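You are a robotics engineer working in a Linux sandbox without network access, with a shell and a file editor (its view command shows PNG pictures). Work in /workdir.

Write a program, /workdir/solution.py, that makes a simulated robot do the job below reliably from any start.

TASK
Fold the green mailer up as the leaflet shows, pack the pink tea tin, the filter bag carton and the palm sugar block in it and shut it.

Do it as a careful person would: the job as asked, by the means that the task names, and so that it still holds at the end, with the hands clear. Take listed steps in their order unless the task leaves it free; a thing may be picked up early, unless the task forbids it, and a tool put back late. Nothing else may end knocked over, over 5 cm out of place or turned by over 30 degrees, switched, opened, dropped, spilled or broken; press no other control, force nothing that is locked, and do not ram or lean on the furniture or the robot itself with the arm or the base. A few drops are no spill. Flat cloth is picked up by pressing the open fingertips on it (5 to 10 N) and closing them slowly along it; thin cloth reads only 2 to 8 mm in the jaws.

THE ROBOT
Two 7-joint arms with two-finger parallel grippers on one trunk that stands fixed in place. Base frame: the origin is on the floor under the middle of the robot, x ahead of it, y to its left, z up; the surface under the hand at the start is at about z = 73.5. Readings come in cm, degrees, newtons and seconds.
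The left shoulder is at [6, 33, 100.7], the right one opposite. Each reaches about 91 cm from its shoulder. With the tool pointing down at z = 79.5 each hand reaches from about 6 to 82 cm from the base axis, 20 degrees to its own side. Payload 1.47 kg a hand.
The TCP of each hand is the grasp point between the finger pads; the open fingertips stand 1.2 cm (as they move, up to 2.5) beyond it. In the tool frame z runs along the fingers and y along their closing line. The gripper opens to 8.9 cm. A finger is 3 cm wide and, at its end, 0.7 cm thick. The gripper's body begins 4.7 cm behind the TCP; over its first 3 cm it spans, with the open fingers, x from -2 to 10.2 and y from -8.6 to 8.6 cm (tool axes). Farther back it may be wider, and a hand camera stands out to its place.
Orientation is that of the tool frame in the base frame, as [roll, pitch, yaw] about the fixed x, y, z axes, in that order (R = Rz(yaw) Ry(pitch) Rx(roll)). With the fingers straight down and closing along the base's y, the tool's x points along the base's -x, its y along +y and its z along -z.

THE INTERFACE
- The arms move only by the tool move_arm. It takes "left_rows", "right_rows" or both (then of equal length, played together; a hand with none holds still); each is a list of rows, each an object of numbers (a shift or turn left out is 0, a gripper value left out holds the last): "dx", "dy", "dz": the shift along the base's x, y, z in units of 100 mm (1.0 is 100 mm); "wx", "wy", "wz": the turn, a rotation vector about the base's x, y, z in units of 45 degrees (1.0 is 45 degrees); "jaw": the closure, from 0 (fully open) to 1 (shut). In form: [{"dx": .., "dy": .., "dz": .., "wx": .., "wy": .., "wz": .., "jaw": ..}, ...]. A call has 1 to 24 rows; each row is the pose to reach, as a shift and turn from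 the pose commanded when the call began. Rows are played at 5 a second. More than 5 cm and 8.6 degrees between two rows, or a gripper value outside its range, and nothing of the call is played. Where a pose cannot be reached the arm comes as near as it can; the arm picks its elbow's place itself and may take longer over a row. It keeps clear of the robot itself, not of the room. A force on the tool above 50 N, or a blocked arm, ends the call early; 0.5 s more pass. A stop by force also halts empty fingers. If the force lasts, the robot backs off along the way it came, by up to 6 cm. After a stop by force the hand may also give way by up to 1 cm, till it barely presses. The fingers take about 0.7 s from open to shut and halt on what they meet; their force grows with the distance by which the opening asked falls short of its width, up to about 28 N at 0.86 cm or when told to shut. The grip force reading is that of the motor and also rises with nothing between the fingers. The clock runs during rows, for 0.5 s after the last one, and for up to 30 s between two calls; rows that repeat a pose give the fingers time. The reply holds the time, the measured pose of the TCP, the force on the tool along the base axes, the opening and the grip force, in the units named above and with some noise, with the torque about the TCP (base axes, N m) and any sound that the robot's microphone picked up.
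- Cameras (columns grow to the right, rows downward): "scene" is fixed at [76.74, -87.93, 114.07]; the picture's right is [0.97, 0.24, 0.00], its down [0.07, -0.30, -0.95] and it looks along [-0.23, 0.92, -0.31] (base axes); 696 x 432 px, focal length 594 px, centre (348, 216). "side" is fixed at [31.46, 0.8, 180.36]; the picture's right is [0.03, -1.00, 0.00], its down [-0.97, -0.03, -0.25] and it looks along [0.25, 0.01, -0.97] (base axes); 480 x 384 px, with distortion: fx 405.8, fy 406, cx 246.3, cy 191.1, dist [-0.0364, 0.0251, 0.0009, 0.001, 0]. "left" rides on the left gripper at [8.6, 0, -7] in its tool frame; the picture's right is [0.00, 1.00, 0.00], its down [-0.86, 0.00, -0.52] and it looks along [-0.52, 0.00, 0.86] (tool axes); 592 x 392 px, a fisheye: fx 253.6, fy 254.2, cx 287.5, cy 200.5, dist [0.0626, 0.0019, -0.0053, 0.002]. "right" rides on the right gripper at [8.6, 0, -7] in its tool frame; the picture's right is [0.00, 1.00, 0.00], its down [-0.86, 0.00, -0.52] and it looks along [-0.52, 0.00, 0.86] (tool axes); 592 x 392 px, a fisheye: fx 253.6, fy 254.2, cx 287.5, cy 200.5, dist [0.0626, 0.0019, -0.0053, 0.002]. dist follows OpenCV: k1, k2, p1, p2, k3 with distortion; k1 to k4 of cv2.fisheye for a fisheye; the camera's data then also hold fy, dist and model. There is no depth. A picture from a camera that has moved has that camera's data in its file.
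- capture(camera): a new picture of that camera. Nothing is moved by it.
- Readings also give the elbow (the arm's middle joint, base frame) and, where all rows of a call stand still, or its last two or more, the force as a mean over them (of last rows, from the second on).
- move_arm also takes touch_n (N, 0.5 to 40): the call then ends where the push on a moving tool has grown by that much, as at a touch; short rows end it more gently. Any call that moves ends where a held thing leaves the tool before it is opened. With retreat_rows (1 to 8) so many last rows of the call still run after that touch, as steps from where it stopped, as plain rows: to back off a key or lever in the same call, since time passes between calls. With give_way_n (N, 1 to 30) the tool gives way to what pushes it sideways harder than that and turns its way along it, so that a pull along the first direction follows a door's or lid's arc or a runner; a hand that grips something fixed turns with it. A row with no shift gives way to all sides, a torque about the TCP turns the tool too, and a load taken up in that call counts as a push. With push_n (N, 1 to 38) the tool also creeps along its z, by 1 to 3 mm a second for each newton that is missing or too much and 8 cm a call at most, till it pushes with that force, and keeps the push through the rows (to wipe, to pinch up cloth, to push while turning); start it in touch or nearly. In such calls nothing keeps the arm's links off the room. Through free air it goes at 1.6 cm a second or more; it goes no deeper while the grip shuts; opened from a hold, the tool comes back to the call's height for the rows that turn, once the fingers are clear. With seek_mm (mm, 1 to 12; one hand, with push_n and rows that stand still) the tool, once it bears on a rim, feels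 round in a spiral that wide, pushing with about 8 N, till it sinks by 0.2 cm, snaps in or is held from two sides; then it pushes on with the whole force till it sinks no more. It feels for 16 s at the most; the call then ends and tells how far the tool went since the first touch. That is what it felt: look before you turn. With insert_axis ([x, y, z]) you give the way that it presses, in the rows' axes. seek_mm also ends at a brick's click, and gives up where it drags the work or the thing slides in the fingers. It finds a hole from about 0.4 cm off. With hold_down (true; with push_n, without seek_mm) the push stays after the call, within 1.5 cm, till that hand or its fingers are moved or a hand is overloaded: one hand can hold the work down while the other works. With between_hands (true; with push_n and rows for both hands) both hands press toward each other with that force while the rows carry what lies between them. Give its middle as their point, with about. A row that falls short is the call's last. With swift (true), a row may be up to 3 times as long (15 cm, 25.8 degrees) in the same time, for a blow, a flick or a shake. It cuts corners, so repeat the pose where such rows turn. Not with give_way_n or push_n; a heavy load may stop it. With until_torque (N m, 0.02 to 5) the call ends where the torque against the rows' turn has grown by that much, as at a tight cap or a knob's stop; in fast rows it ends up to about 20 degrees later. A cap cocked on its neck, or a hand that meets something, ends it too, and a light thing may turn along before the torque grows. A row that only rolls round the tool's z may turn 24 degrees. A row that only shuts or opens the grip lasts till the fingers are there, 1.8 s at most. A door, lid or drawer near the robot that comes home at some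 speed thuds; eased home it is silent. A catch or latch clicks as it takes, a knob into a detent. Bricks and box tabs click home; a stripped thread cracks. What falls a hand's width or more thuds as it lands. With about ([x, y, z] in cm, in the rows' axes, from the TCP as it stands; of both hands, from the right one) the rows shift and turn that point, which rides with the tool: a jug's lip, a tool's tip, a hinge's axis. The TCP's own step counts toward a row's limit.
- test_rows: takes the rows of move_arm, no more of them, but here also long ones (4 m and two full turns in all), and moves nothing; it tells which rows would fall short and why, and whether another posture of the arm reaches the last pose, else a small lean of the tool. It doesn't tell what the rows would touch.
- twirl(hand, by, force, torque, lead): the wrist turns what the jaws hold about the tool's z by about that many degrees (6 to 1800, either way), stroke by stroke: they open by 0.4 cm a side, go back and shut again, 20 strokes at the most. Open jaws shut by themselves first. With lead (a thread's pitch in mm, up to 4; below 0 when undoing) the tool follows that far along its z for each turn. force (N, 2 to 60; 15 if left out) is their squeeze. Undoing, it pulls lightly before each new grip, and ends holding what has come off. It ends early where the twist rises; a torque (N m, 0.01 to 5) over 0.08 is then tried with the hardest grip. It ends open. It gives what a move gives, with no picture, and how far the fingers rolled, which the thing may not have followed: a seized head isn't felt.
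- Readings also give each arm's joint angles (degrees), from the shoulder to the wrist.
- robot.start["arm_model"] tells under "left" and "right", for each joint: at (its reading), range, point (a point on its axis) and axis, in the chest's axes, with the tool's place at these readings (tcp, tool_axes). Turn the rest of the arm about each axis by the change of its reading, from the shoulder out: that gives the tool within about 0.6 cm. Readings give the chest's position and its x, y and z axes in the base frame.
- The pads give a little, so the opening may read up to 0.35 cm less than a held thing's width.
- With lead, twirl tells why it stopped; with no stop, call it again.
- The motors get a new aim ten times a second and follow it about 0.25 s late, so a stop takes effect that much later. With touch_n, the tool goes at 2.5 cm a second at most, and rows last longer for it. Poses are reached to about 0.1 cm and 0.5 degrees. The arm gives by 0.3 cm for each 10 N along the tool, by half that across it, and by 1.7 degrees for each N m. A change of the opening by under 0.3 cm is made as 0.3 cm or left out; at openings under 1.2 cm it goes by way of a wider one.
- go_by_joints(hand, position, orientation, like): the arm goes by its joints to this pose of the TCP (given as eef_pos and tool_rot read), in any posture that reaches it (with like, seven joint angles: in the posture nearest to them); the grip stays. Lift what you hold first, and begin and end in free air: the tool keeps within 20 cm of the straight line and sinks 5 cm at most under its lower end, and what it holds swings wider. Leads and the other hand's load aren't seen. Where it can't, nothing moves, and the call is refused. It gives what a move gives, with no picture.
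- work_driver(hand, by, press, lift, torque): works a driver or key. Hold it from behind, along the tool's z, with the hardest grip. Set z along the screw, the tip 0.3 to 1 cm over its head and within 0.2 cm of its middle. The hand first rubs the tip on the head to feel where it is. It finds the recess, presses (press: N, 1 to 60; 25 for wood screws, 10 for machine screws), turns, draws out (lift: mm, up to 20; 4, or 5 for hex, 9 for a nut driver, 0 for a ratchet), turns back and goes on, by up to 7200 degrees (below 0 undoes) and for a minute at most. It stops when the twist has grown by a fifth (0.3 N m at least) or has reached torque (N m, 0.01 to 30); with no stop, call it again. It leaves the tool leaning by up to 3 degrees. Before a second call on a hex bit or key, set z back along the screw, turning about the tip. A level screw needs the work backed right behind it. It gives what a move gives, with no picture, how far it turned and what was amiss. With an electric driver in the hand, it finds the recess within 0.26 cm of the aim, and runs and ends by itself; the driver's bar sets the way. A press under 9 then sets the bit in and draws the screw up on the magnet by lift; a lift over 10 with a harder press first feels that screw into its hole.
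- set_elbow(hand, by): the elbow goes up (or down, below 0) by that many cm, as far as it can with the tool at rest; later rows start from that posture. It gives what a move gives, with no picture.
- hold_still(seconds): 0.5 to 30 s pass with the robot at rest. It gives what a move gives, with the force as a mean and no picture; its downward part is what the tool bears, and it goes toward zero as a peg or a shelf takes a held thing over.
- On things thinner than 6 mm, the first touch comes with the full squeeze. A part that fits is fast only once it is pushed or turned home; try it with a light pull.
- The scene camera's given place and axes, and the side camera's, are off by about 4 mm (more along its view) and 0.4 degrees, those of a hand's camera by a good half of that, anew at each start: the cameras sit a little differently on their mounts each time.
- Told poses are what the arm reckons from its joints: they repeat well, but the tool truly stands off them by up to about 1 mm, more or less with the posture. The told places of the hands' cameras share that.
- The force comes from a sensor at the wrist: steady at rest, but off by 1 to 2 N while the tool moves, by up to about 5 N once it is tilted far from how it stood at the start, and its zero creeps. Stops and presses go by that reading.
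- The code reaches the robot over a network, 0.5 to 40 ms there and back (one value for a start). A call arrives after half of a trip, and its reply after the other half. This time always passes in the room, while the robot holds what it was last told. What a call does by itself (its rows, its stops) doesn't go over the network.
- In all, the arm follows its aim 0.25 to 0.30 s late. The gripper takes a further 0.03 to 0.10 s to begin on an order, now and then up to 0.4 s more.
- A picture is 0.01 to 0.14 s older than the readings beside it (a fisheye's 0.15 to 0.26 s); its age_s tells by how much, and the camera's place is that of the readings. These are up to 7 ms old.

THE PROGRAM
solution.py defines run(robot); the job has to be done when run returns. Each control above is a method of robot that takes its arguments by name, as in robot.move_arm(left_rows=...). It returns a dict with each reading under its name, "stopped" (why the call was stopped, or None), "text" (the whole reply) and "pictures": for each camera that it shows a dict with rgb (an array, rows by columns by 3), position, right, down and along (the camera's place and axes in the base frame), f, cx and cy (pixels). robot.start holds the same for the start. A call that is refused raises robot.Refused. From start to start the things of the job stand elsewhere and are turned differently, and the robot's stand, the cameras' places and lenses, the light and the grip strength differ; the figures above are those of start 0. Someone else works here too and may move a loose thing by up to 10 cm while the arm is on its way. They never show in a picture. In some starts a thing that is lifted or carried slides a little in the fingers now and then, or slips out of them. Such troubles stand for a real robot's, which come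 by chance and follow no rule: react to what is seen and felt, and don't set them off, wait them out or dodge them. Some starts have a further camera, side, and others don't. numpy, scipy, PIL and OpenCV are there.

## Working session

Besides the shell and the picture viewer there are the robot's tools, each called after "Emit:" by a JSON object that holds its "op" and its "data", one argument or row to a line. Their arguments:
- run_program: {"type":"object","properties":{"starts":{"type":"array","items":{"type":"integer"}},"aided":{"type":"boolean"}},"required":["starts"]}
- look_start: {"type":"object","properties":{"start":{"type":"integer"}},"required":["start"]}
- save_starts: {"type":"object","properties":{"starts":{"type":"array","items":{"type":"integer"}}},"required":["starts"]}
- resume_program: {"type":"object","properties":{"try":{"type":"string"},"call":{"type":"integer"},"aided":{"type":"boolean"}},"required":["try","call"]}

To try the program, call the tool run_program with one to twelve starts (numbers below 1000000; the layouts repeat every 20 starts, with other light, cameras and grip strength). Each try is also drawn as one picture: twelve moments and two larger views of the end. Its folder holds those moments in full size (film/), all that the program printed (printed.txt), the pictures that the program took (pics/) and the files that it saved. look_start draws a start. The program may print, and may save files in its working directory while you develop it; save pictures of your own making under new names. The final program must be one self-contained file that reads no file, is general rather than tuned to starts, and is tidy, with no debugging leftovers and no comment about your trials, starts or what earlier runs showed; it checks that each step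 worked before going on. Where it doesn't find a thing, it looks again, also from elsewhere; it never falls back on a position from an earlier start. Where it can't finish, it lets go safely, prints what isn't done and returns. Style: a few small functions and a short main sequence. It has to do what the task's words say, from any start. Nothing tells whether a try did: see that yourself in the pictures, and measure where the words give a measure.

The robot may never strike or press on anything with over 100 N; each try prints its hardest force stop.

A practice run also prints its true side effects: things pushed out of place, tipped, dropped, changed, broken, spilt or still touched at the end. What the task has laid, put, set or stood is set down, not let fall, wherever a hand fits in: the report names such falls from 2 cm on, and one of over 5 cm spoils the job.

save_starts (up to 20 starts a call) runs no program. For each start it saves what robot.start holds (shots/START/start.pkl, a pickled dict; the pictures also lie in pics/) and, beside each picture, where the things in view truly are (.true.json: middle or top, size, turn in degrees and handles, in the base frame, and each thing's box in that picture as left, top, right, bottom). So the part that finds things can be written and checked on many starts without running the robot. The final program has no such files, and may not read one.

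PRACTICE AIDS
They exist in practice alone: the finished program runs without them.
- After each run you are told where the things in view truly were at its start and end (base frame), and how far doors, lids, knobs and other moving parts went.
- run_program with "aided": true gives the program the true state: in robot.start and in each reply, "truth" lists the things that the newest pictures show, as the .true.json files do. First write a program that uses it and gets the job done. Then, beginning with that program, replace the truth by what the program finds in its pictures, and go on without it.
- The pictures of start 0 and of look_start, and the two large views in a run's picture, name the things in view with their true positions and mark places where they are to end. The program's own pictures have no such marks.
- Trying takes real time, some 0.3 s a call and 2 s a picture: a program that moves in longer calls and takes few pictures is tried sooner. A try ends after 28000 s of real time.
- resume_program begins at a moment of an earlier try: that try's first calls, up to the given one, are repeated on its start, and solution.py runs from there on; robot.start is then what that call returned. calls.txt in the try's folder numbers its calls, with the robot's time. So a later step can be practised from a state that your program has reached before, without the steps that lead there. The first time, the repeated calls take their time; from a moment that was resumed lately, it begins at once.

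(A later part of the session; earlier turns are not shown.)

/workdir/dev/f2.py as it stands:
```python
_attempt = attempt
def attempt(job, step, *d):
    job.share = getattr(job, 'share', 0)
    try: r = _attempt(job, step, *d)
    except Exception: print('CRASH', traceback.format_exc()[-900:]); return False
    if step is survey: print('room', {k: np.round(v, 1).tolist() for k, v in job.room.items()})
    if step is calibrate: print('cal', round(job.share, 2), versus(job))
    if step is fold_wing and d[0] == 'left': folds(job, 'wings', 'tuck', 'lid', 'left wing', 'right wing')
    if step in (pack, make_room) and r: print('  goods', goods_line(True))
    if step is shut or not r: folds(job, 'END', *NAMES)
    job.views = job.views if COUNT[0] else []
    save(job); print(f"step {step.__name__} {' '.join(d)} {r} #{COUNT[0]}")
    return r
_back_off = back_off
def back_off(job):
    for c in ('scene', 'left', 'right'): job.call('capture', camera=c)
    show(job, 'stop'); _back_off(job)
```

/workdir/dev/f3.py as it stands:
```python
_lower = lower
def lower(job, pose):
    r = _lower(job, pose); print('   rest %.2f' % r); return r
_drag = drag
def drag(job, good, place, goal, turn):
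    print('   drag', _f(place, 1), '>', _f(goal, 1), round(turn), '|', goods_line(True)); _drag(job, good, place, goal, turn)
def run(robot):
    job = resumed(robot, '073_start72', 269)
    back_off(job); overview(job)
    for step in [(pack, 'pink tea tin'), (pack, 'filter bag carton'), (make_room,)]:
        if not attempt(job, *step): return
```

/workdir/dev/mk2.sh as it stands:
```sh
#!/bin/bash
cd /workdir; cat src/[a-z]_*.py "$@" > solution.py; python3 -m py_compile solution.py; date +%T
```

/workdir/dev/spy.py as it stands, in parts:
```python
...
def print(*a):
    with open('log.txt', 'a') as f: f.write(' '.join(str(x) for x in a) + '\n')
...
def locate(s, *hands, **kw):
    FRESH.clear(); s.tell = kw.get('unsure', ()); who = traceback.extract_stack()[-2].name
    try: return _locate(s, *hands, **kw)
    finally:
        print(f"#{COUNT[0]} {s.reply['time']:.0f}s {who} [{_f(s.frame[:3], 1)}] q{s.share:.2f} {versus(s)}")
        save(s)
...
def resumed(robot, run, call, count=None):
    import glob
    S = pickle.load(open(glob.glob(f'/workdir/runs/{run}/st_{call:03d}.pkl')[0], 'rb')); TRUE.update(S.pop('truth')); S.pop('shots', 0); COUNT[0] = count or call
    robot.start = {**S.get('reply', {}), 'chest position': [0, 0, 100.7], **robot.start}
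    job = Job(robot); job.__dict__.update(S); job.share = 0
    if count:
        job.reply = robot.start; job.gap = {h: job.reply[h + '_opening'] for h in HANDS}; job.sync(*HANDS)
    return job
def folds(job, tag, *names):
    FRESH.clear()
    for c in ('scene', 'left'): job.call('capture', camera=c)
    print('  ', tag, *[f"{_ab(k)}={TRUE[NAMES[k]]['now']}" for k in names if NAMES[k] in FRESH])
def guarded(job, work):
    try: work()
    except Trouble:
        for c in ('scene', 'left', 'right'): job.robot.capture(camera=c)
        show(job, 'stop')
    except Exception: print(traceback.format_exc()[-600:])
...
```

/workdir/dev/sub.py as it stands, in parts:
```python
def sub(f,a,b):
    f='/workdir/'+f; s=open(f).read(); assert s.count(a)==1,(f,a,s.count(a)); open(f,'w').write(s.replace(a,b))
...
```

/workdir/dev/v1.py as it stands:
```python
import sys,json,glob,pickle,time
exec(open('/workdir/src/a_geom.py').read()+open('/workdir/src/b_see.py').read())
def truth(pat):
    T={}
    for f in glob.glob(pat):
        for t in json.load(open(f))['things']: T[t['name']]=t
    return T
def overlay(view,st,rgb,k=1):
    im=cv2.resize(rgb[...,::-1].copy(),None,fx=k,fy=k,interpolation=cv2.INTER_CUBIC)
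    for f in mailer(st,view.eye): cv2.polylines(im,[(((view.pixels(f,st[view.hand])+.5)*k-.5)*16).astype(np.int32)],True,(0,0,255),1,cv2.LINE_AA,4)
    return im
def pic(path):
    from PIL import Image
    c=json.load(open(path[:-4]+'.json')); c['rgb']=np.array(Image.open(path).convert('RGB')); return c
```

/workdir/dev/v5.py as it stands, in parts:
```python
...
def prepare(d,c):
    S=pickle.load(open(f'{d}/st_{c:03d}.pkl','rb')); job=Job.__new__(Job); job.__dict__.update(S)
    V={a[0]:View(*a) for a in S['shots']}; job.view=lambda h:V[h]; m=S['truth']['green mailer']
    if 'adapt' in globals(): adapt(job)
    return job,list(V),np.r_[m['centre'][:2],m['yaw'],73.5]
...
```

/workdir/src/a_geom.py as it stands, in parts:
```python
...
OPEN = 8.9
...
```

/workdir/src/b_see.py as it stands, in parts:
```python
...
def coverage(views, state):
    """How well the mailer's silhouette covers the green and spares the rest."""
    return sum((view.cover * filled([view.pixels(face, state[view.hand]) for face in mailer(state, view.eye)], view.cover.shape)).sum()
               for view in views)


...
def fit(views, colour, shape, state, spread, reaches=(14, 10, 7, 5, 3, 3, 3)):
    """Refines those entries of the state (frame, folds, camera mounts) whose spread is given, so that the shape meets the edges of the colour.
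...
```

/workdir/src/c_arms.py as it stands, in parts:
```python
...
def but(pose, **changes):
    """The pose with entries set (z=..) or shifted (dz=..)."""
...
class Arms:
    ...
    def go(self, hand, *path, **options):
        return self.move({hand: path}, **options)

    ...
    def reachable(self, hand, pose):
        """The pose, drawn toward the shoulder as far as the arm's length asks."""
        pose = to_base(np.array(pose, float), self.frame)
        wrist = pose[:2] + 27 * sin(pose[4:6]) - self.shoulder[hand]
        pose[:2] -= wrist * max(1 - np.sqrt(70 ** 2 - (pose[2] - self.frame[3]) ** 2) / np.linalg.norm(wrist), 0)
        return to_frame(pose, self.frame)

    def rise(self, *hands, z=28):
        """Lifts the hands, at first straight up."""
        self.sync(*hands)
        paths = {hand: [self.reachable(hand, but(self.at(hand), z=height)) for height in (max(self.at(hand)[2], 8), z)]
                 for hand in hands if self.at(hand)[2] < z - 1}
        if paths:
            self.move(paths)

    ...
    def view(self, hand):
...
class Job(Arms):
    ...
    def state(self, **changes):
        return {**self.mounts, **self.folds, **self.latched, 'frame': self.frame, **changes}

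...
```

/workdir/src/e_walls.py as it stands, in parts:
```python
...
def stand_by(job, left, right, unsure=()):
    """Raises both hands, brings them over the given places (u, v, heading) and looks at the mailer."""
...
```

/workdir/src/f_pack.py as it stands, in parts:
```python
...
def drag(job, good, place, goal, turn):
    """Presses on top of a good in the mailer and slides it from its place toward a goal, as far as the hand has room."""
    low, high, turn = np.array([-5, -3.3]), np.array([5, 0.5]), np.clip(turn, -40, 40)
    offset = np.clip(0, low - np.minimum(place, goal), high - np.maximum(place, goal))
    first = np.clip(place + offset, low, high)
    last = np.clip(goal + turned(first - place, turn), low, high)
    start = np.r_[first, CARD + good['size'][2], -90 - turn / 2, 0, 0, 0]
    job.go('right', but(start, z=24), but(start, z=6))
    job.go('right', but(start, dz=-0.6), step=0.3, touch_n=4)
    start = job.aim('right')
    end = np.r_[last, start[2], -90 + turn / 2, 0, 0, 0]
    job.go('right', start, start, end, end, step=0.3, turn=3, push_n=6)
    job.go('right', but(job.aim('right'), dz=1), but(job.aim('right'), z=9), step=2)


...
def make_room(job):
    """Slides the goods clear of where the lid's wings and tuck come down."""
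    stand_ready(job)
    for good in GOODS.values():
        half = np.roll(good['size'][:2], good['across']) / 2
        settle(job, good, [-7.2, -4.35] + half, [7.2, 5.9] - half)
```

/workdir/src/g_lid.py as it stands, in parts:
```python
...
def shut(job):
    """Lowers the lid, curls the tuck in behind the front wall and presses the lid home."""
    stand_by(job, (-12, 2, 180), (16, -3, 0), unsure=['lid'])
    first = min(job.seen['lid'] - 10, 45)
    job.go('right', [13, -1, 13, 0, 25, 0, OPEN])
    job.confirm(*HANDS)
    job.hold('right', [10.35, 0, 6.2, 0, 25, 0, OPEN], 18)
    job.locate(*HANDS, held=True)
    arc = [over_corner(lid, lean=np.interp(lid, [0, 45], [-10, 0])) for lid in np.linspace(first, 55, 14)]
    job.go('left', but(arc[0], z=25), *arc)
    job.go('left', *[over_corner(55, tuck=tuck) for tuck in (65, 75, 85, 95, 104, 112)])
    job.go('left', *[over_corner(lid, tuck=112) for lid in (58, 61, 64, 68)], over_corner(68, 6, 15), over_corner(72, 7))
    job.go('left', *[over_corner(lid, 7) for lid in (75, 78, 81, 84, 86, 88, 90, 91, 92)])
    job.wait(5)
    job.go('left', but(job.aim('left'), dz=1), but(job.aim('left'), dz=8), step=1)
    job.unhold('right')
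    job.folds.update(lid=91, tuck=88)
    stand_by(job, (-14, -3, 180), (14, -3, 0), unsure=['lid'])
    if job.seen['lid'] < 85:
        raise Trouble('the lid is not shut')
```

```bash
cd /workdir && cat src/d_cage.py src/e_walls.py
```

```text
# ---------------------------------------------------------------- lining up the flat blank

FLAT = np.c_[np.vstack([panel[3] for panel in PANELS.values()]), np.zeros(sum(len(panel[3]) for panel in PANELS.values()))]
MIDDLE = np.array([0, 6.5])
CAGES = [np.array(pair) * [side, 1] for side in (-1, 1) for pair in ([(14.3, 5.9), (-14.3, -5.9)], [(8.2, 22.85), (-14.3, -5.9)])]


def clear_spot(room, middle, yaw, z):
    """The frame of the flat blank with its middle as near the given point as the board and the leaflet allow."""
    spread = turned(FLAT[:, :2] - MIDDLE, yaw)
    x = min(max(middle[0], 19 - spread[:, 0].min()), room['far'] - 1.5 - spread[:, 0].max())
    y = max(middle[1], room['board'] + 2 - spread[:, 1].min())
    return np.r_[[x, y] - turned(MIDDLE, yaw), yaw, z]


def can_cage(arms, corners, frame):
    """Whether the left and the right hand reach these corners without crossing."""
    tips = turned(corners + np.sign(corners) * 1.2, frame[2]) + frame[:2]
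    lines = [np.linspace(arms.shoulder[hand], tip, 12) for hand, tip in zip(HANDS, tips)]
    return all(24 < np.linalg.norm(line[-1] - line[0]) < 69 for line in lines) and np.linalg.norm(lines[0][:, None] - lines[1], axis=2).min() > 18


def plan_stroke(arms, room, goal):
    """The corners for the two hands and the frames to push the blank through that bring it nearest to the goal."""
    frame, plans = arms.frame, []
    start, end = (f[:2] + turned(MIDDLE, f[2]) for f in (frame, goal))
    turn = wrap(goal[2] - frame[2])
    shares = np.linspace(0, 1, int(abs(turn) / 4 + np.linalg.norm(end - start) / 2) + 2)
    for nearer in (0, 3, 6):
        spots = [clear_spot(room, start + (end - start) * k - [nearer * sin(180 * k), 0], frame[2] + turn * k, frame[3]) for k in shares]
        way = [spot for spot in [frame, np.r_[frame[0], spots[0][1:]], *spots] if abs(spot[2] - frame[2]) < 100]
        for corners in CAGES + [pair[::-1] for pair in CAGES]:
            frames = way[:([can_cage(arms, corners, spot) for spot in way] + [False]).index(False)]
            if len(frames) > 3:
                overhang = max(room['near'] + 1 - (turned(corners, f[2])[:, 0].min() + f[0]) for f in frames)
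                left_over = abs(wrap(goal[2] - frames[-1][2])) + 2 * np.linalg.norm(goal[:2] - frames[-1][:2])
                plans.append((left_over + max(overhang, 0) + nearer / 10, corners, frames))
    if not plans:
        raise Trouble('the hands cannot reach two corners of the blank')
    return min(plans, key=lambda plan: plan[0])[1:]


def overview(job, shift=0, unsure=()):
    """Parks the hands high on their own sides of the table, with the cameras looking inward, and finds the mailer."""
    job.rise(*HANDS)
    for hand, y, heading in zip(HANDS, (34, -20), (90, -90)):
        pose = to_frame(np.array([50 + shift, y + shift, 0, heading, 0, 0, 0]), job.frame)
        job.enter(hand, *pose[[0, 1, 3]], z=38)
    job.locate(*HANDS, unsure=unsure, anywhere=True)


def survey(job):
    """Finds the blank, the table's edge, the leaflet and the board."""
    if not job.views:
        overview(job)
    job.room = map_table(job.views, job.state())
    if not job.room:
        raise Trouble('the order board is not seen')


def push_blank(job, corners, frames):
    """Sets a closed gripper into each of two opposite inner corners of the blank and steers it through the frames."""
    snug, loose, midway = {}, {}, frames[len(frames) // 2]
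    for hand, corner, aside in zip(HANDS, corners, (55, -55)):
        heading = 90 * round((bearing(turned(corner, midway[2]) + midway[:2] - job.shoulder[hand]) + aside - midway[2]) / 90)
        tip = corner + np.sign(corner) * ((1.75, 0.85) if heading % 180 == 0 else (0.85, 1.75))
        snug[hand], loose[hand] = (np.r_[tip + np.sign(corner) * room, 0.1, heading, 0, 0, 0] for room in (0, 0.8))
        job.enter(hand, *loose[hand][[0, 1, 3]], z=22)
    job.move({hand: [but(loose[hand], z=10), but(loose[hand], z=3)] for hand in HANDS})
    job.confirm(*HANDS)
    job.move({hand: [but(loose[hand], z=1), loose[hand], loose[hand], snug[hand]] for hand in HANDS}, step=1)
    job.move({hand: [job.within(frame, snug[hand]) for frame in frames[1:]] for hand in HANDS}, step=1.5)
    job.frame = frames[-1]
    job.move({hand: [snug[hand], but((snug[hand] + loose[hand]) / 2, z=1), but(loose[hand], z=3)] for hand in HANDS}, step=1)


def is_at(job, goal):
    return abs(job.frame[0] - goal[0]) < 1.6 and abs(job.frame[1] - goal[1]) < 2.5 and abs(wrap(job.frame[2] - goal[2])) < 6


def wall_place(job):
    """Where the front and back walls are raised: lid to the left, the near flap on the table."""
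    return np.array([max(min(52, job.room['far'] - 25), job.room['near'] + 21), max(job.room['board'] + 18, 10), 0, job.frame[3]])


def line_up(job):
    for _ in range(6):
        if is_at(job, wall_place(job)):
            return
        push_blank(job, *plan_stroke(job, job.room, wall_place(job)))
        overview(job)
    raise Trouble('the blank does not line up')


def calibrate(job):
    """Learns how each camera sits on its hand, from views of the flat blank with the hands turned three ways."""
    line_up(job)
    job.enter('left', -3, 22, 90)
    job.enter('right', -3, -14, -90)
    views, poses = [], {hand: job.aim(hand) for hand in HANDS}
    for turn in (-100, -50, 0, 40):
        job.move({hand: [but(poses[hand], dheading=turn * sign, z=22, gap=OPEN)] * 2 for hand, sign in zip(HANDS, (1, -1))})
        views += [job.view(hand) for hand in HANDS]
    seen, share = fit(views, 'card', mailer, job.state(), {'frame': np.array([1, 1, 3, 0]), **job.play})
    job.share = share
    if share < 0.7:
        raise Trouble('the views of the blank do not agree')
    job.frame, job.mounts, job.play = seen['frame'], {hand: seen[hand] for hand in HANDS}, {}


# ---------------------------------------------------------------- front and back wall

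def stand_by(job, left, right, unsure=()):
    """Raises both hands, brings them over the given places (u, v, heading) and looks at the mailer."""
    places, job.unsure = dict(zip(HANDS, (left, right))), unsure
    job.rise(*HANDS)
    for hand in sorted(HANDS, key=lambda hand: np.linalg.norm(job.at(hand)[:2] - places[other(hand)][:2])):
        job.enter(hand, *places[hand])
    job.locate(*HANDS, unsure=unsure)


def presser(u, v, heading):
    """Open fingers on flat card, leaning away so that the other hand has room."""
    return np.r_[u, v, CARD + 1.55 * sin(25), heading, turned([25, 0], heading), OPEN]


def under(crease, heading, angle, radius, lean):
    """The closed fingers bearing from outside on a wall that stands at an angle."""
    out = turned([1, 0], heading)
    return np.r_[crease + out * (radius * cos(angle) + 0.15 * sin(angle) + 1.55 * cos(lean)),
                 0.15 + radius * sin(angle) - 0.15 * cos(angle) - 1.55 * sin(lean), heading, out * lean, 0]


def lean_on_edge(job, hand, point, heading, force, gap=0):
    """Feels the table beside an edge of the flat card, then presses the fingers' side against the edge."""
    out = turned([1, 0], heading)
    pose = np.r_[point + out * 2.5, 4, heading, 0, 0, gap]
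    job.go(hand, pose, but(pose, z=0.6))
    job.go(hand, but(pose, z=-0.6), step=0.2, touch_n=2)
    floor = job.at(hand)[2]
    job.go(hand, *[but(pose, z=floor + 0.12)] * 2)
    if job.go(hand, np.r_[point + out * 0.5, floor + 0.12, pose[3:]], step=0.15, touch_n=2):
        raise Trouble('the edge of the card is not felt')
    pose = np.r_[job.at(hand)[:2] + out * 0.1, floor - 0.03, pose[3:]]
    job.go(hand, pose)
    missing = force
    for _ in range(5):
        pose[:2] -= out * missing / 13
        job.go(hand, pose, pose, pose, step=0.4)
        missing = force - job.force(hand)[:2] @ out
        if missing < 0.07 * force:
            break
    return pose


def check_fold(job, name, least, held=False):
    job.locate(*HANDS, unsure=[name], held=held)
    if job.seen[name] < least:
        raise Trouble(f'the {name} panel does not stay up')


def raise_front(job):
    """Lifts the front wall's edge by friction, gets under it and bends it well past upright, as it springs back."""
    if job.folds.get('front', 0) < 20:
        line_up(job)
    stand_by(job, (-2.5, 14, 90), (-2.5, -16, -90), unsure=['front'])
    job.move({'left': [[-2.5, 6, 12, 90, 0, 25, OPEN]], 'right': [[-2.5, -17, 14, -90, 0, 0, 0]]})
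    job.hold('left', presser(-2.5, 2.7, 90), 25)
    job.confirm('right')
    if job.seen['front'] < 20:
        pose, angles = lean_on_edge(job, 'right', np.array([-2.5, -12.2]), -90, 15.5), np.arange(4, 69, 4)
        ease = np.interp(angles, [20, 45, 70], [0, 0.2, 0.5])
        job.go('right', *[but(pose, dv=6.3 * (1 - cos(a)) - e, dz=6.3 * sin(a) + 0.05 - 0.7 * e) for a, e in zip(angles, ease)])
        job.go('right', but(job.aim('right'), dv=-1.2, dz=0.7), but(job.aim('right'), dv=-6), step=1)
        job.folds['front'] = 33
        check_fold(job, 'front', 18, held=True)
    arc = [under(np.array([-2.5, -5.9]), -90, a, np.interp(a, [90, 130], [4.3, 5.2]), 25)
           for a in (*np.linspace(25, 140, 11), 146, 152, 157, 135, 120, 105, 97, 90, 83, 70)]
    job.go('right', but(arc[0], dv=-3.5), *arc[:14])
    job.wait(6)
    job.go('right', *arc[14:], but(arc[-1], dv=-3, dz=6))
    job.unhold('left')
    job.folds.update({'front': 90, 'left front ear': -20, 'right front ear': -20})
    job.rise(*HANDS)
    check_fold(job, 'front', 80)


def pry_lid(job):
    """Lifts the tuck's edge a little by friction with one finger, then slips the other finger under it as a ramp."""
    pose = but(lean_on_edge(job, 'left', np.array([-3.2, 29.5]), 96, 5, gap=3), dv=-0.3, dz=3.7)
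    job.go('left', pose, step=0.6)
    corner = pose[:3] + [*turned([-1.55, 2.1], 96), 0]
    dipped = swung(pose, [0, 20, 0], corner)
    ramp = swung(dipped, [-30, 0, 0], corner)
    job.go('left', dipped, ramp, swung(ramp, -10 * np.array([0, sin(30), cos(30)]), corner), turn=5)


def raise_back(job):
    """Does the same with the back wall, which is lifted by way of the lid."""
    slide(job, wall_place(job))
    stand_by(job, (-5, 28, 96), (-18, -2, 180), unsure=['back'])
    job.move({'left': [[-3.5, 34, 14, 96, 0, 0, 3]], 'right': [but(presser(-17.5, 0, 180), dz=9)]})
    job.confirm(*HANDS)
    job.hold('right', presser(-17.5, 0, 180), 22)
    job.confirm('left')
    job.folds.setdefault('lid', 0)
    crease = np.array([-3, 5.9])
    arc = [under(crease, 90, a, np.interp(a, [10, 50, 90, 105, 118, 130], [22.4, 21, 21, 15, 9, 5.2]), np.interp(a, [60, 100], [35, 25]))
           for a in (5.5, *range(10, 91, 10), 97, 105, 112, 118, 124, 130, 138, 144, 150, 155, 160)]
    if job.seen['back'] + 0.7 * job.seen.get('lid', 0) < 8:
        pry_lid(job)
    else:
        job.go('left', but(arc[0], dv=4, dz=5), but(arc[0], dv=3.5), arc[0])
    job.go('left', *arc[1:3])
    job.folds.update(back=12, lid=10)
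    check_fold(job, 'back', 6, held=True)
    job.go('left', *arc[3:])
    job.wait(6)
    arc = [under(crease, 90, a, 5.2, 30) for a in (140, 128, 116, 108, 101, 95, 90, 85, 80)]
    job.go('left', *arc, but(arc[-1], dv=6, dz=6))
    job.unhold('right')
    job.folds.update({'back': 89, 'lid': 0, 'left back ear': -20, 'right back ear': -20})
    job.rise(*HANDS)
    check_fold(job, 'back', 80)


# ---------------------------------------------------------------- side walls

BACK_EAR = [(19, 2, 10, 40, 0), (18, 11, 5, 40, 7), (13.6, 11, 1.7, 40, 7), (13.6, 6.9, 1.7, 40, 7), (13.5, 5, 1.7, 39, 0),
            (12.9, 3.4, 1.8, 37, -8), (10.8, 2.3, 2.3, 36, -17), (8, 2.8, 2.8, 26, -18), (6.4, 3.8, 3, 20, -20), (6.1, 4.3, 3, 18, -22)]
BACK_EAR_OUT = [(6.6, 3.5, 3, 20, -20), (8, 2.6, 3, 22, -18), (9.8, 2.2, 3, 22, -18), (11.5, 2, 3, 22, -16), (12.5, 0, 8, 20, -8)]
FRONT_EAR = [(13.6, -10.8, 8, 8, 0)] + [(u, v, 2.3, 8, 0) for u, v in (
    (13.6, -10.8), (14, -6.5), (13.6, -4), (12.2, -2.4), (9.6, -1.9), (7.8, -2.2), (6.8, -2.9))]
FRONT_EAR_OUT = [(7.8, -2.2, 2.3, 8, 0), (9.6, -1.9, 2.3, 8, 0), (11.5, -1.9, 2.3, 8, 0), (13, -2, 8, 8, 0)]
ROLL_OVER = [(19.9, 4.8, 25, -15), (18.2, 7, 20, -20), (15.2, 9, 12, -25), (12, 10, 5), (9.8, 9.9, 3), (7.7, 9.6), (6, 8.9), (4.9, 8.3)]
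ROLL_ASTRIDE = [(5.5, 8.2, 2.2), (6.5, 8.2, 4.4), (7.4, 8.2, 6.2), (8.05, 8.1, 7.2), (8.05, 7, 7.2)]
ROLL_DOWN = [(8, 6.2, 6.8), (7.45, 5.8, 5.2), (7.5, 4.6, 4.9), (7.5, 3.2, 4.8), (7.5, 1.8, 4.7)]


def grip_front(job, hand, pose):
    """Takes the upright front wall between the jaws."""
    pose = but(pose, gap=4)
    job.go(hand, but(pose, z=12, dv=-1), but(pose, z=9, dv=-1))
    job.confirm(*HANDS)
    job.go(hand, but(pose, z=7.5, dv=-1), but(pose, dv=-0.6), but(pose, gap=0), but(pose, gap=0))
    job.sync(hand)


def let_go(job, hand):
    job.sync(hand)
    pose = but(job.at(hand), gap=3.5)
    job.go(hand, pose, pose, but(pose, z=10))


def steady(job, hand):
    """Holds the mailer by its front wall, leaning out of the other hand's way."""
    grip_front(job, hand, sided(hand, [4, -6, 3.2, 0, 25, 0, 0]))
    job.locate(*HANDS, held=True)


def slide(job, goal):
    """Slides the mailer by its front wall: away from the board first, then round, then home."""
    if is_at(job, goal):
        return
    overview(job)
    job.enter('left', -3, -8, 0)
    grip_front(job, 'left', [-3, -6, 3.2, 0, 0, 0, 0])
    held, start = but(job.at('left'), dz=0.1), job.frame
    aside = np.r_[start[0], max(start[1], goal[1]), goal[2] + wrap(start[2] - goal[2]), start[3]]
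    frames = [*np.linspace(aside, np.r_[min(start[0], goal[0]), aside[1], goal[2:]], 12), goal]
    job.go('left', *[job.within(frame, held) for frame in frames], step=2.5)
    job.frame = goal
    let_go(job, 'left')


def side_place(job):
    """Where the sides are rolled: lid away from the robot, the right flap clear of the board."""
    room = job.room
    return np.array([max(min(48, room['far'] - 18), room['near'] + 8), max(room['board'] + 28, 15), -90, job.frame[3]])


def fold_ear(job, hand, way_in, way_out):
    """Sweeps an ear round, well past square, with the closed fingers low, where the wall behind it does not give."""
    way_in, way_out = ([[u, v, z, 0, *lean, 0] for u, v, z, *lean in way] for way in (way_in, way_out))
    job.work(hand, *way_in[:3])
    job.work(hand, *way_in[3:], step=2.5)
    job.wait(4)
    job.work(hand, *way_out, step=2)


def right_back_wall(job, hand):
    """Pushes the back wall upright again, from behind the wing, so that its ear lies low enough for the roll."""
    arc = [[12, 5.9 + 14 * cos(a) + 1.7 / sin(a), 14 * sin(a), 90, 45, 0, 0] for a in (62, 70, 78, 84, 89, 93, 93, 91, 88, 85, 81, 77)]
    job.work(hand, [19, 0, 12, 90, 45, 0, 0], but(arc[0], du=7), *arc, but(arc[-1], du=7), [21, 0, 12, 45, 30, 0, 0])


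def on_side(u, z, lean_u=0, lean_v=-28, gap=0):
    """A pose at the middle of the right side wall, with the jaws across it and the wrist leaning away from the lid."""
    return np.array([u, 0, z, 90, lean_u, lean_v, gap])


def roll_side(job, hand):
    """Gets under the side flap while the other hand tips the box, and rolls it over the ears."""
    side, held = 1 if hand == 'right' else -1, job.aim(other(hand))
    u, z = turned([held[0] + 9.3 * side, held[2]], 7.5 * side)
    over, beside, below, lifting = (sided(hand, on_side(*point, 30, -10)) for point in ((25.5, 7), (25, 1.3), (21.7, 1.4), (21.1, 2.6)))
    job.move({hand: [over, beside], other(hand): [held, but(held, u=u - 9.3 * side, z=z, dlean_u=-7.5 * side)]})
    job.go(hand, below, step=1.5)
    job.move({hand: [lifting], other(hand): [held]}, turn=3)
    job.work(hand, *[on_side(*point) for point in ROLL_OVER], step=1.5)
    job.work(hand, *[on_side(u, z, gap=gap) for u, z, gap in ROLL_ASTRIDE], step=0.6)
    job.folds.update({f'{hand} outer': 90, f'{hand} top': 70, f'{hand} inner': 109})
    if not job.work(hand, *[on_side(u, z, gap=gap) for u, z, gap in ROLL_DOWN], step=0.7, touch_n=25):
        raise Trouble('the inner wall does not go down')


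def latch_side(job, hand):
    """Pinches the rolled wall so that its tabs find their slots, and presses on its top until they click home."""
    job.heard, free = '', on_side(8.97, 1.8, gap=3)
    job.work(hand, *[on_side(min(9.575 - gap / 2, 9), 2, gap=gap) for gap in (4, 3.4, 2.8, 2.3, 1.8, 1.3, 0)], step=0.06)
    job.work(hand, free, free, but(free, v=-1, z=9.5), on_side(8.6, 9), on_side(8.6, 7.7))
    job.work(hand, on_side(8.6, 6.1), on_side(8.6, 6.1), step=0.2, touch_n=26)
    job.work(hand, but(on_side(9, 10), v=-3))
    if 'click' not in job.heard:
        raise Trouble(f'the tabs of the {hand} wall did not click home')
    job.latched.update(dict.fromkeys(['front', 'back', *(f'{hand} {name}' for name in ('front ear', 'back ear', 'outer', 'top', 'inner'))], 90))


def take_sides(job, hand, place):
    """Brings the working hand over a place on its own side, and has the other one hold the front wall."""
    places = {hand: place, other(hand): (8, -7, 0)}
    stand_by(job, *[sided(h, [*places[h][:2], 0, places[h][2], 0, 0, 0])[[0, 1, 3]] for h in HANDS])
    steady(job, other(hand))


def close_side(job, hand):
    slide(job, side_place(job))
    take_sides(job, hand, (18, -4, 0))
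    if f'{hand} outer' not in job.folds:
        fold_ear(job, hand, BACK_EAR, BACK_EAR_OUT)
        fold_ear(job, hand, FRONT_EAR, FRONT_EAR_OUT)
        job.folds.update({f'{hand} front ear': 85, f'{hand} back ear': 85})
        if not job.latched:
            right_back_wall(job, hand)
        job.locate(*HANDS, held=True)
    roll_side(job, hand)
    latch_side(job, hand)
    let_go(job, other(hand))
```

```bash
cd /workdir && python3 - <<'E'
exec(open('dev/sub.py').read())
sub(F, "job.go('right', but(start, z=24), but(start, z=6))", "job.go('right', job.reachable('right', but(start, z=24)), but(start, z=6))")
E
cat dev/sub.py; cat dev/lgn.sh; dev/mk2.sh dev/spy.py dev/f2.py dev/f3.py; cat dev/v12.py
```

```text
def sub(f,a,b):
    f='/workdir/'+f; s=open(f).read(); assert s.count(a)==1,(f,a,s.count(a)); open(f,'w').write(s.replace(a,b))
def between(f,a,b,new):
    f='/workdir/'+f; s=open(f).read(); i=s.index(a); j=s.index(b,i+1) if b else len(s); open(f,'w').write(s[:i]+new+s[j:])
A,B,C,D,E,F,G,H=['src/'+n+'.py' for n in 'a_geom b_see c_arms d_cage e_walls f_pack g_lid h_main'.split()]
#!/bin/bash
cd /workdir; date +%T; for d in $(ls -d runs/* | sort -V | tail -${1:-1}); do echo "== $d"; cat $d/log.txt 2>/dev/null | grep -E "${2:-.}" | cut -c1-${3:-200}; done
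20:43:12
"""offline: lid estimate at the start of shut, and overviews after an interrupted shut"""
exec(open('/workdir/dev/v5.py').read().split("def one")[0])
for d in sorted(glob.glob('/workdir/runs/06[78]_*')):
    L=open(d+'/log.txt').read()
    if 'step fold_wing left' not in L: continue
    rest=L.split('step fold_wing left')[1]
    C=re.findall(r'#(\d+) \d+s (stand_by|overview)',rest); out=[]
    for c,who in C[:1]+[x for x in C if x[1]=='overview'][:2]:
        job,hands,T=prepare(d,int(c)); job.frame=T+[0.7,0.4,2,0]; job.folds['lid']=-7; job.folds['tuck']=61
        job.locate(*hands,unsure=['lid'],anywhere=who=='overview')
        out.append(f"{who[0]} q{job.share:.2f} {np.round(np.r_[turned(job.frame[:2]-T[:2],-T[2]),wrap(job.frame[2]-T[2])],1)} lid {job.folds['lid']} {job.seen['lid']:.0f}/{job.truth['lid']['now']}")
    print(d[-11:],*out,sep=' | ')
```

Emit:
{"op": "resume_program", "data": {
  "try": "073_start72",
  "call": 269,
  "aided": true
}}

```text
start 72: the program ran to its end; ended at 1006 s after 332 calls; force stops 0; side effects: none; picture: runs/083_start72/film.png
truly, at the start (base frame, cm): green mailer middle [49.6, 13.2, 73.6], turned 67.0 degrees; pink tea tin middle [60.2, -12.9, 75.4], turned -179.0 degrees; green mailer inside top [49.2, 13.4, 73.8], turned 67.0 degrees; filter bag carton middle [59.7, -21.8, 75.3], turned 172.0 degrees; palm sugar block middle [59.2, -30.8, 75.3], turned 180.0 degrees; green mailer back wall middle [41.2, 16.8, 73.6], turned to -0.0 degrees (shut 90.0, open 0.0); green mailer left back ear middle [36.8, 6.1, 73.6], turned to 0.0 degrees (shut 90.0, open 0.0); green mailer lid middle [33.1, 20.3, 73.6], turned to -0.0 degrees (shut 90.0, open 0.0); green mailer right back ear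 middle [46.0, 27.4, 73.6], turned to 0.0 degrees (shut 90.0, open 0.0); green mailer left outer wall middle [44.6, 1.7, 73.6], turned to -0.0 degrees (shut 90.0, open 0.0); green mailer right outer wall middle [54.5, 24.7, 73.6], turned to -0.0 degrees (shut 90.0, open 0.0); green mailer front wall middle [57.8, 9.6, 73.6], turned to 0.0 degrees (shut 90.0, open 0.0); green mailer left lid wing middle [28.8, 10.7, 73.6], turned to 0.0 degrees (shut 90.0, open 0.0); green mailer left inner wall middle [41.9, -4.6, 73.6], turned to 0.0 degrees (shut 90.0, open 0.0); green mailer right lid wing middle [37.2, 30.0, 73.6], turned to 0.0 degrees (shut 90.0, open 0.0); green mailer left wall top middle [43.2, -1.5, 73.6], turned to 0.0 degrees (shut 90.0, open 0.0)
truly, at the end (base frame, cm): green mailer middle [48.6, 18.7, 73.6], turned -89.0 degrees; pink tea tin middle [51.8, 17.7, 74.8], turned 91.0 degrees; green mailer inside top [49.0, 18.7, 73.8], turned -89.0 degrees; filter bag carton middle [46.6, 17.2, 74.7], turned -89.0 degrees; palm sugar block middle [48.5, 23.8, 74.7], turned 1.0 degrees; green mailer lid middle [54.7, 18.8, 85.7], turned to -1.1 degrees (shut 90.0, open 0.0); green mailer front wall middle [42.7, 18.6, 76.8], turned to 89.9 degrees (shut 90.0, open 0.0); green mailer right wall top middle [48.7, 9.7, 79.9], turned to 91.7 degrees (shut 90.0, open 0.0); green mailer right inner wall middle [48.7, 10.1, 76.8], turned to 87.7 degrees (shut 90.0, open 0.0); green mailer back wall middle [54.5, 18.8, 76.8], turned to 89.6 degrees (shut 90.0, open 0.0); green mailer right outer wall middle [48.7, 9.4, 76.8], turned to 89.6 degrees (shut 90.0, open 0.0); green mailer left wall top middle [48.4, 27.7, 79.9], turned to 93.4 degrees (shut 90.0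, open 0.0); green mailer right lid wing middle [54.9, 8.3, 85.8], turned to -1.1 degrees (shut 90.0, open 0.0); green mailer tuck flap middle [54.9, 18.8, 94.2], turned to 0.7 degrees (shut 90.0, open 0.0); green mailer left inner wall middle [48.5, 27.4, 76.8], turned to 86.0 degrees (shut 90.0, open 0.0); green mailer left outer wall middle [48.4, 28.1, 76.8], turned to 89.6 degrees (shut 90.0, open 0.0)
truly, parts that move: green mailer back wall turns from 90 (shut) to 0 (open) degrees: -0 at the start, -0 to 89.7 on the way, 89.6 at the end; green mailer left back ear turns from 90 (shut) to 0 (open) degrees: 0 at the start, 0 to 89.5 on the way, 89.5 at the end; green mailer lid turns from 90 (shut) to 0 (open) degrees: -0 at the start, -2.5 to -0 on the way, -1.1 at the end; green mailer right back ear turns from 90 (shut) to 0 (open) degrees: 0 at the start, 0 to 0 on the way, 0 at the end; green mailer left outer wall turns from 90 (shut) to 0 (open) degrees: -0 at the start, -0 to 89.6 on the way, 89.6 at the end; green mailer right outer wall turns from 90 (shut) to 0 (open) degrees: -0 at the start, -0 to 89.6 on the way, 89.6 at the end; green mailer front wall turns from 90 (shut) to 0 (open) degrees: 0 at the start, 0 to 90.1 on the way, 89.9 at the end; green mailer left lid wing turns from 90 (shut) to 0 (open) degrees: 0 at the start, 0 to 0.9 on the way, 0.8 at the end
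```

```bash
cd /workdir && dev/lgn.sh 1 "TROUBLE|CRASH|False|  ! |   f |Not done|END|goods|drag|step|rest" 220; cat dev/v5.py; grep -n "" runs/073_start76/log.txt | sed -n '/fold_wing left/,$p' | cut -c1-200
```

```text
20:48:19
== runs/083_start72
   TROUBLE 327 the pink tea tin is not seen in the mailer < pack:1102
   TROUBLE 396 the pink tea tin is not seen in the mailer < pack:1102
   rest 0.01
   TROUBLE 460 the pink tea tin lay too close to something < fetch:1090 pack:1099
   rest 0.79
   drag 1.4,0.1 > 1.2,3.1 1 | pa[-5.7,0.0 2 z0.3-2.1] pi[1.3,0.3 0 z0.3-2.3] box[48.0, 18.5],-90.0
  goods pa[-5.7,-0.0 2 z0.3-2.1] pi[1.1,3.2 1 z0.3-2.3] box[48.2, 18.4],-89.0
step pack pink tea tin True #519
   rest 0.05
  goods pa[-5.9,0.0 -1 z0.3-2.1] pi[1.2,3.2 1 z0.3-2.3] fi[1.4,-2.2 1 z0.3-2.1] box[48.2, 18.5],-89.0
step pack filter bag carton True #550
   drag -6.0,-0.0 > -5.2,-0.0 2 | pa[-5.9,0.0 -1 z0.3-2.1] pi[1.2,3.2 1 z0.3-2.3] fi[1.4,-2.2 1 z0.3-2.1] box[48.2, 18.5],-89.0
   drag 1.4,-2.4 > 1.4,-1.9 0 | pa[-5.0,0.1 0 z0.3-2.1] pi[1.2,3.2 1 z0.3-2.3] fi[1.4,-2.2 1 z0.3-2.1] box[48.2, 18.5],-89.0
   drag 1.5,-2.4 > 1.5,-1.9 0 | pa[-5.1,0.1 0 z0.3-2.1] pi[1.1,3.2 0 z0.3-2.3] fi[1.4,-2.1 0 z0.3-2.1] box[48.3, 18.5],-89.0
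   drag 1.5,-2.5 > 1.5,-1.9 0 | pa[-5.1,0.1 0 z0.3-2.1] pi[1.2,3.2 1 z0.3-2.3] fi[1.5,-2.1 0 z0.3-2.1] box[48.4, 18.6],-89.0
   drag 1.5,-2.4 > 1.5,-1.9 0 | pa[-5.0,0.1 0 z0.3-2.1] pi[1.2,3.2 0 z0.3-2.3] fi[1.5,-2.0 0 z0.3-2.1] box[48.5, 18.7],-89.0
  goods pa[-5.1,-0.0 0 z0.3-2.1] pi[1.1,3.2 0 z0.3-2.3] fi[1.5,-2.0 0 z0.3-2.1] box[48.6, 18.7],-89.0
step make_room  True #601
"""offline test of Job.locate on saved states: python3 dev/v5.py 'glob' [big]"""
import sys,re,os
exec(open('/workdir/dev/v1.py').read()+open('/workdir/src/c_arms.py').read())
from multiprocessing import Pool
def cases(pat):
    out=[]
    for d in sorted(glob.glob('/workdir/runs/'+pat)):
        for l in open(d+'/log.txt'):
            m=re.match(r'#(\d+) \d+s (\w+) \[.*q([\d.]+) err\[(.*?),(.*?) (.*?)\]',l)
            if m and int(m[1])<LAST.get(d.split('/')[-1],999): out.append((d,int(m[1]),m[2],*map(float,m.groups()[2:])))
    return out
LAST={'064_start20':150,'064_start35':155,'064_start32':180,'064_start39':357}
def prepare(d,c):
    S=pickle.load(open(f'{d}/st_{c:03d}.pkl','rb')); job=Job.__new__(Job); job.__dict__.update(S)
    V={a[0]:View(*a) for a in S['shots']}; job.view=lambda h:V[h]; m=S['truth']['green mailer']
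    if 'adapt' in globals(): adapt(job)
    return job,list(V),np.r_[m['centre'][:2],m['yaw'],73.5]
def one(a):
    (d,c,who,*old),big=a; job,hands,T=prepare(d,c); rng=np.random.default_rng(c)
    held=who in ('steady','close_side')
    job.frame=T+rng.normal(0,1,4)*([0.3,0.3,1,0])
    if big and not held: job.frame=T+np.r_[turned([rng.uniform(3,10),0],rng.uniform(0,360)),rng.uniform(-20,20),0]
    t0=time.time(); ok=True
    try: job.locate(*hands,**({'held':True} if held and 'held' in Job.locate.__code__.co_varnames else {}))
    except Trouble: ok=False
    return (d[-11:],c,who,ok,job.share,*turned(job.frame[:2]-T[:2],-T[2]),wrap(job.frame[2]-T[2]),time.time()-t0,*old)
if os.path.exists('/workdir/dev/adapt.py'): exec(open('/workdir/dev/adapt.py').read())
if __name__=='__main__':
    C=cases(sys.argv[1]); big=len(sys.argv)>2; cv2.setNumThreads(1)
    R=Pool(2).map(one,[(c,big) for c in C])
    for who in sorted({r[2] for r in R}):
        A=np.array([r[3:] for r in R if r[2]==who],float)
        print(f'{who:11} n{len(A):3} lost{(A[:,0]==0).sum():.0f} minq {A[:,1].min():.2f} rms',np.sqrt((A[:,2:5]**2).mean(0)).round(2),'max',np.abs(A[:,2:5]).max(0).round(2),'| was rms',np.sqrt((A[:,7:10]**2).mean(0)).round(2),f't{A[:,5].mean():.1f}')
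    for r in sorted(R,key=lambda r:-(np.hypot(r[5],r[6])+abs(r[7])/5+9*(not r[3])))[:8]: print(*r[:4],*[f'{x:.2f}' for x in r[4:8]])
97:step fold_wing left True #392
98:#397 675s stand_by [47.9,19.1,-89.6] q0.86 err[-0.01,-0.03 0.4] lid=-8/-8.0
99:#400 677s confirm [47.9,19.0,-90.8] q0.87 err[0.06,-0.03 -0.8]
100:#404 680s shut [47.9,19.1,-91.0] q0.83 err[-0.05,-0.04 -1.0]
101:#416 706s stand_by [47.7,19.1,-90.2] q0.91 err[0.06,-0.25 -0.2] lid=81/78.2
102:   TROUBLE 416 the lid is not shut < shut:1123
103:shut: the lid is not shut
104:#419 706s stop L[-14.07,-2.71,27.99] F[0.4,0.1,-0.3] R[13.92,-3.05,27.93] F[0.4,-0.3,-0.1]
105:#424 713s overview [47.8,19.2,-89.7] q0.96 err[-0.03,-0.18 0.3] lid=81/78.2 tuck=89/99.3
106:#428 717s stand_by [47.9,19.2,-90.1] q0.97 err[0.00,-0.11 -0.1] lid=81/78.2
107:#431 721s confirm [47.8,19.3,-90.2] q0.97 err[-0.10,-0.18 -0.2] tuck=87/99.3
108:#435 724s shut [47.8,19.4,-90.4] q0.95 err[-0.16,-0.16 -0.4] tuck=87/99.3
109:#447 751s stand_by [47.9,19.3,-89.9] q0.92 err[0.00,-0.10 0.1] lid=81/78.3 tuck=92/99.2
110:   TROUBLE 447 the lid is not shut < shut:1123
111:shut: the lid is not shut
112:#450 751s stop L[-14.07,-2.95,28.05] F[0.5,0.1,-0.5] R[13.88,-3.11,27.97] F[0.4,-0.7,0.3]
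113:#455 756s overview [48.0,19.4,-89.9] q0.94 err[-0.11,0.01 0.1] lid=92/78.3 tuck=88/99.2
114:#459 761s stand_by [47.9,19.3,-89.9] q0.97 err[0.03,-0.07 0.1] lid=81/78.3
115:#462 764s confirm [47.9,19.4,-90.0] q0.96 err[-0.08,-0.10 0.0] tuck=87/99.2
116:#466 767s shut [47.9,19.4,-90.1] q0.95 err[-0.13,-0.09 -0.1] tuck=87/99.2
117:#478 793s stand_by [47.8,19.3,-89.9] q0.90 err[0.04,-0.26 0.1] lid=82/78.2
118:   TROUBLE 478 the lid is not shut < shut:1123
119:shut: the lid is not shut
120:#481 793s stop L[-14.22,-2.88,28.02] F[0.3,0.2,-0.2] R[13.83,-2.94,27.94] F[0.7,-0.7,0.3]
121:#486 798s overview [48.0,19.2,-89.9] q0.97 err[0.11,-0.15 0.1] lid=83/78.2
122:#490 803s stand_by [48.0,19.4,-89.6] q0.95 err[-0.10,-0.13 0.4] lid=81/78.2
123:#493 805s confirm [47.9,19.5,-89.8] q0.92 err[-0.25,-0.23 0.2] tuck=87/99.3
124:#497 808s shut [47.9,19.5,-89.9] q0.94 err[-0.12,-0.20 0.1] tuck=87/99.3
125:#509 835s stand_by [47.9,19.3,-89.5] q0.89 err[0.09,-0.20 0.5] lid=82/78.3
126:   TROUBLE 509 the lid is not shut < shut:1123
127:shut: the lid is not shut
128:#512 835s stop L[-14.15,-2.88,28.01] F[0.5,-0.0,-0.3] R[13.75,-3.09,27.98] F[0.6,-0.2,-0.2]
129:#517 840s overview [47.9,19.4,-89.5] q0.96 err[0.00,-0.19 0.5] lid=81/78.3 tuck=88/99.2
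130:#521 845s stand_by [48.0,19.4,-89.5] q0.96 err[-0.05,-0.08 0.5] lid=81/78.3
131:#524 848s confirm [48.0,19.5,-89.7] q0.97 err[-0.14,-0.15 0.3] tuck=87/99.2
132:#528 851s shut [47.9,19.6,-89.9] q0.95 err[-0.22,-0.16 0.1] tuck=87/99.2
133:#540 878s stand_by [48.0,19.5,-89.5] q0.89 err[0.03,-0.10 0.5] lid=90/78.2
134:   END lid=78.2 LFE=89.5 LW=88.8 LO=89.6 LT=92.5 RFE=89.5 RBE=89.5 RW=88.8 RO=89.6 RT=93.1 RI=86.2
135:step shut  True #542
136:The mailer is folded, packed and shut.
```

```bash
cd /workdir && export OMP_NUM_THREADS=1 && python3 - <<'E'
exec(open('dev/sub.py').read())
sub(F, "[-7.2, -4.35] + half", "[-7.2, -4.5] + half")
E
cat > dev/v14.py <<'E'
exec(open('/workdir/dev/v5.py').read().split("def one")[0])
d='/workdir/runs/073_start76'
for c in (416,455,540):
    job,hands,T=prepare(d,c); job.frame=T+[0.1,0.1,0.3,0]; job.folds.update(lid=91,tuck=88)
    views=[job.view(h) for h in hands]
    print(c,[round(coverage(views,job.state(lid=a))) for a in range(72,94,3)])
    for a0 in (78,84,90):
        spread={'frame':np.array([1,1,3,0]),**{n:2 for n in job.folds if n not in job.latched},'lid':6}
        seen,share=fit(views,'card',mailer,job.state(lid=a0),spread)
        print('  ',a0,round(seen['lid'],1),round(share,3),round(coverage(views,seen)),np.round(seen['frame']-T,2))
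E
python3 dev/v14.py; cat dev/ov.py | head -30; python3 dev/ov.py 073_start76 540
```

```text
416 [9276, 9437, 9587, 9727, 9810, 9815, 9816, 9816]
   78 81.4 0.906 9736 [-0.25 -0.06 -0.26  0.  ]
   84 81.5 0.899 9743 [-0.25 -0.06 -0.24  0.  ]
   90 92.8 0.895 9816 [-0.23 -0.05 -0.34  0.  ]
455 [4748, 4816, 4878, 4941, 4989, 5040, 5106, 5106]
   78 86.5 0.916 5096 [-0.02  0.12  0.12  0.  ]
   84 85.7 0.939 5014 [-0.02  0.13  0.11  0.  ]
   90 91.6 0.943 5097 [0.01 0.11 0.13 0.  ]
540 [9321, 9486, 9642, 9774, 9853, 9860, 9860, 9860]
   78 81.0 0.914 9833 [-0.11 -0.04  0.57  0.  ]
   84 81.1 0.91 9833 [-0.11 -0.04  0.58  0.  ]
   90 92.7 0.89 9849 [-0.1  -0.04  0.56  0.  ]
"""python3 dev/ov.py RUN CALL [RUN CALL ..] : overlay the saved state of a locate on its pictures -> /tmp/m.png"""
exec(open('/workdir/dev/v1.py').read())
import os
def load(run,c):
    S=pickle.load(open(glob.glob(f'/workdir/runs/{run}/st_{int(c):03d}.pkl')[0],'rb')); S['views']=[View(*a) for a in S['shots']]; return S
def drawn(S,st):
    row=[]
    for v,a in zip(S['views'],S['shots']):
        im=overlay(v,st,a[1]['rgb']); im[np.isnan(v.card)]//=2; im[np.isnan(v.card),0]+=60
        dr=[v.pixels(f,st[v.hand]) for f in mailer(st,v.eye)]
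        idx,n,w,off=outline_edges(v.card,dr,3)
        for p,o in zip(np.vstack(dr)[idx],off): cv2.circle(im,tuple(int(round(x)) for x in p),2,(0,255,255) if abs(o)<2.5 else (255,0,255),-1)
        row.append(im)
    return np.hstack(row+[np.zeros_like(row[0])]*(2-len(row)))
if __name__=='__main__':
    a=sys.argv[1:]; out=[]
    for d,c in zip(a[::2],a[1::2]): S=load(d,c); out.append(drawn(S,S['seen']))
    cv2.imwrite('/tmp/m.png',np.vstack(out))
```

View /tmp/m.png

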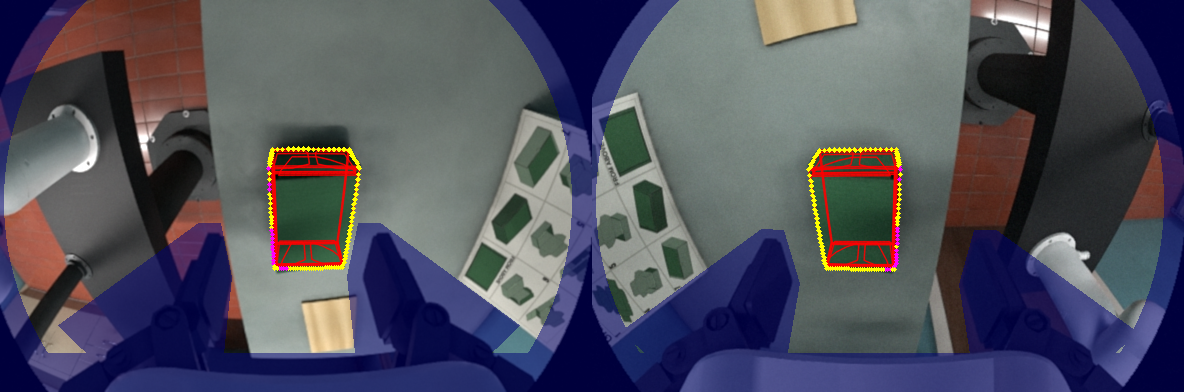

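```bash
cd /workdir && python3 - <<'E'
exec(open('dev/sub.py').read())
sub(G, """    stand_by(job, (-14, -3, 180), (14, -3, 0), unsure=['lid'])
    if job.seen""", """    stand_by(job, (-14, -3, 180), (14, -3, 0), unsure=['lid'])
    job.go('left', *[[-15, -3, 16, 180, -40, 0, OPEN]] * 2)
    job.locate('left', unsure=['lid'], held=True)
    job.rise('left')
    if job.seen""")
E
cat > dev/f3.py <<'E'
def run(robot):
    job = resumed(robot, '073_start76', 416)
    def work():
        for k in range(3):
            job.folds.update(lid=91, tuck=88)
            stand_by(job, (-14, -3, 180), (14, -3, 0), unsure=['lid'])
            job.go('left', *[[-15, -3, 16 - 2 * k, 180, -40, 0, OPEN]] * 2)
            job.folds.update(lid=91, tuck=88)
            job.locate('left', unsure=['lid'], held=True)
            job.rise('left')
    guarded(job, work)
E
dev/mk2.sh dev/spy.py dev/f2.py dev/f3.py
```

```text
20:49:42
```

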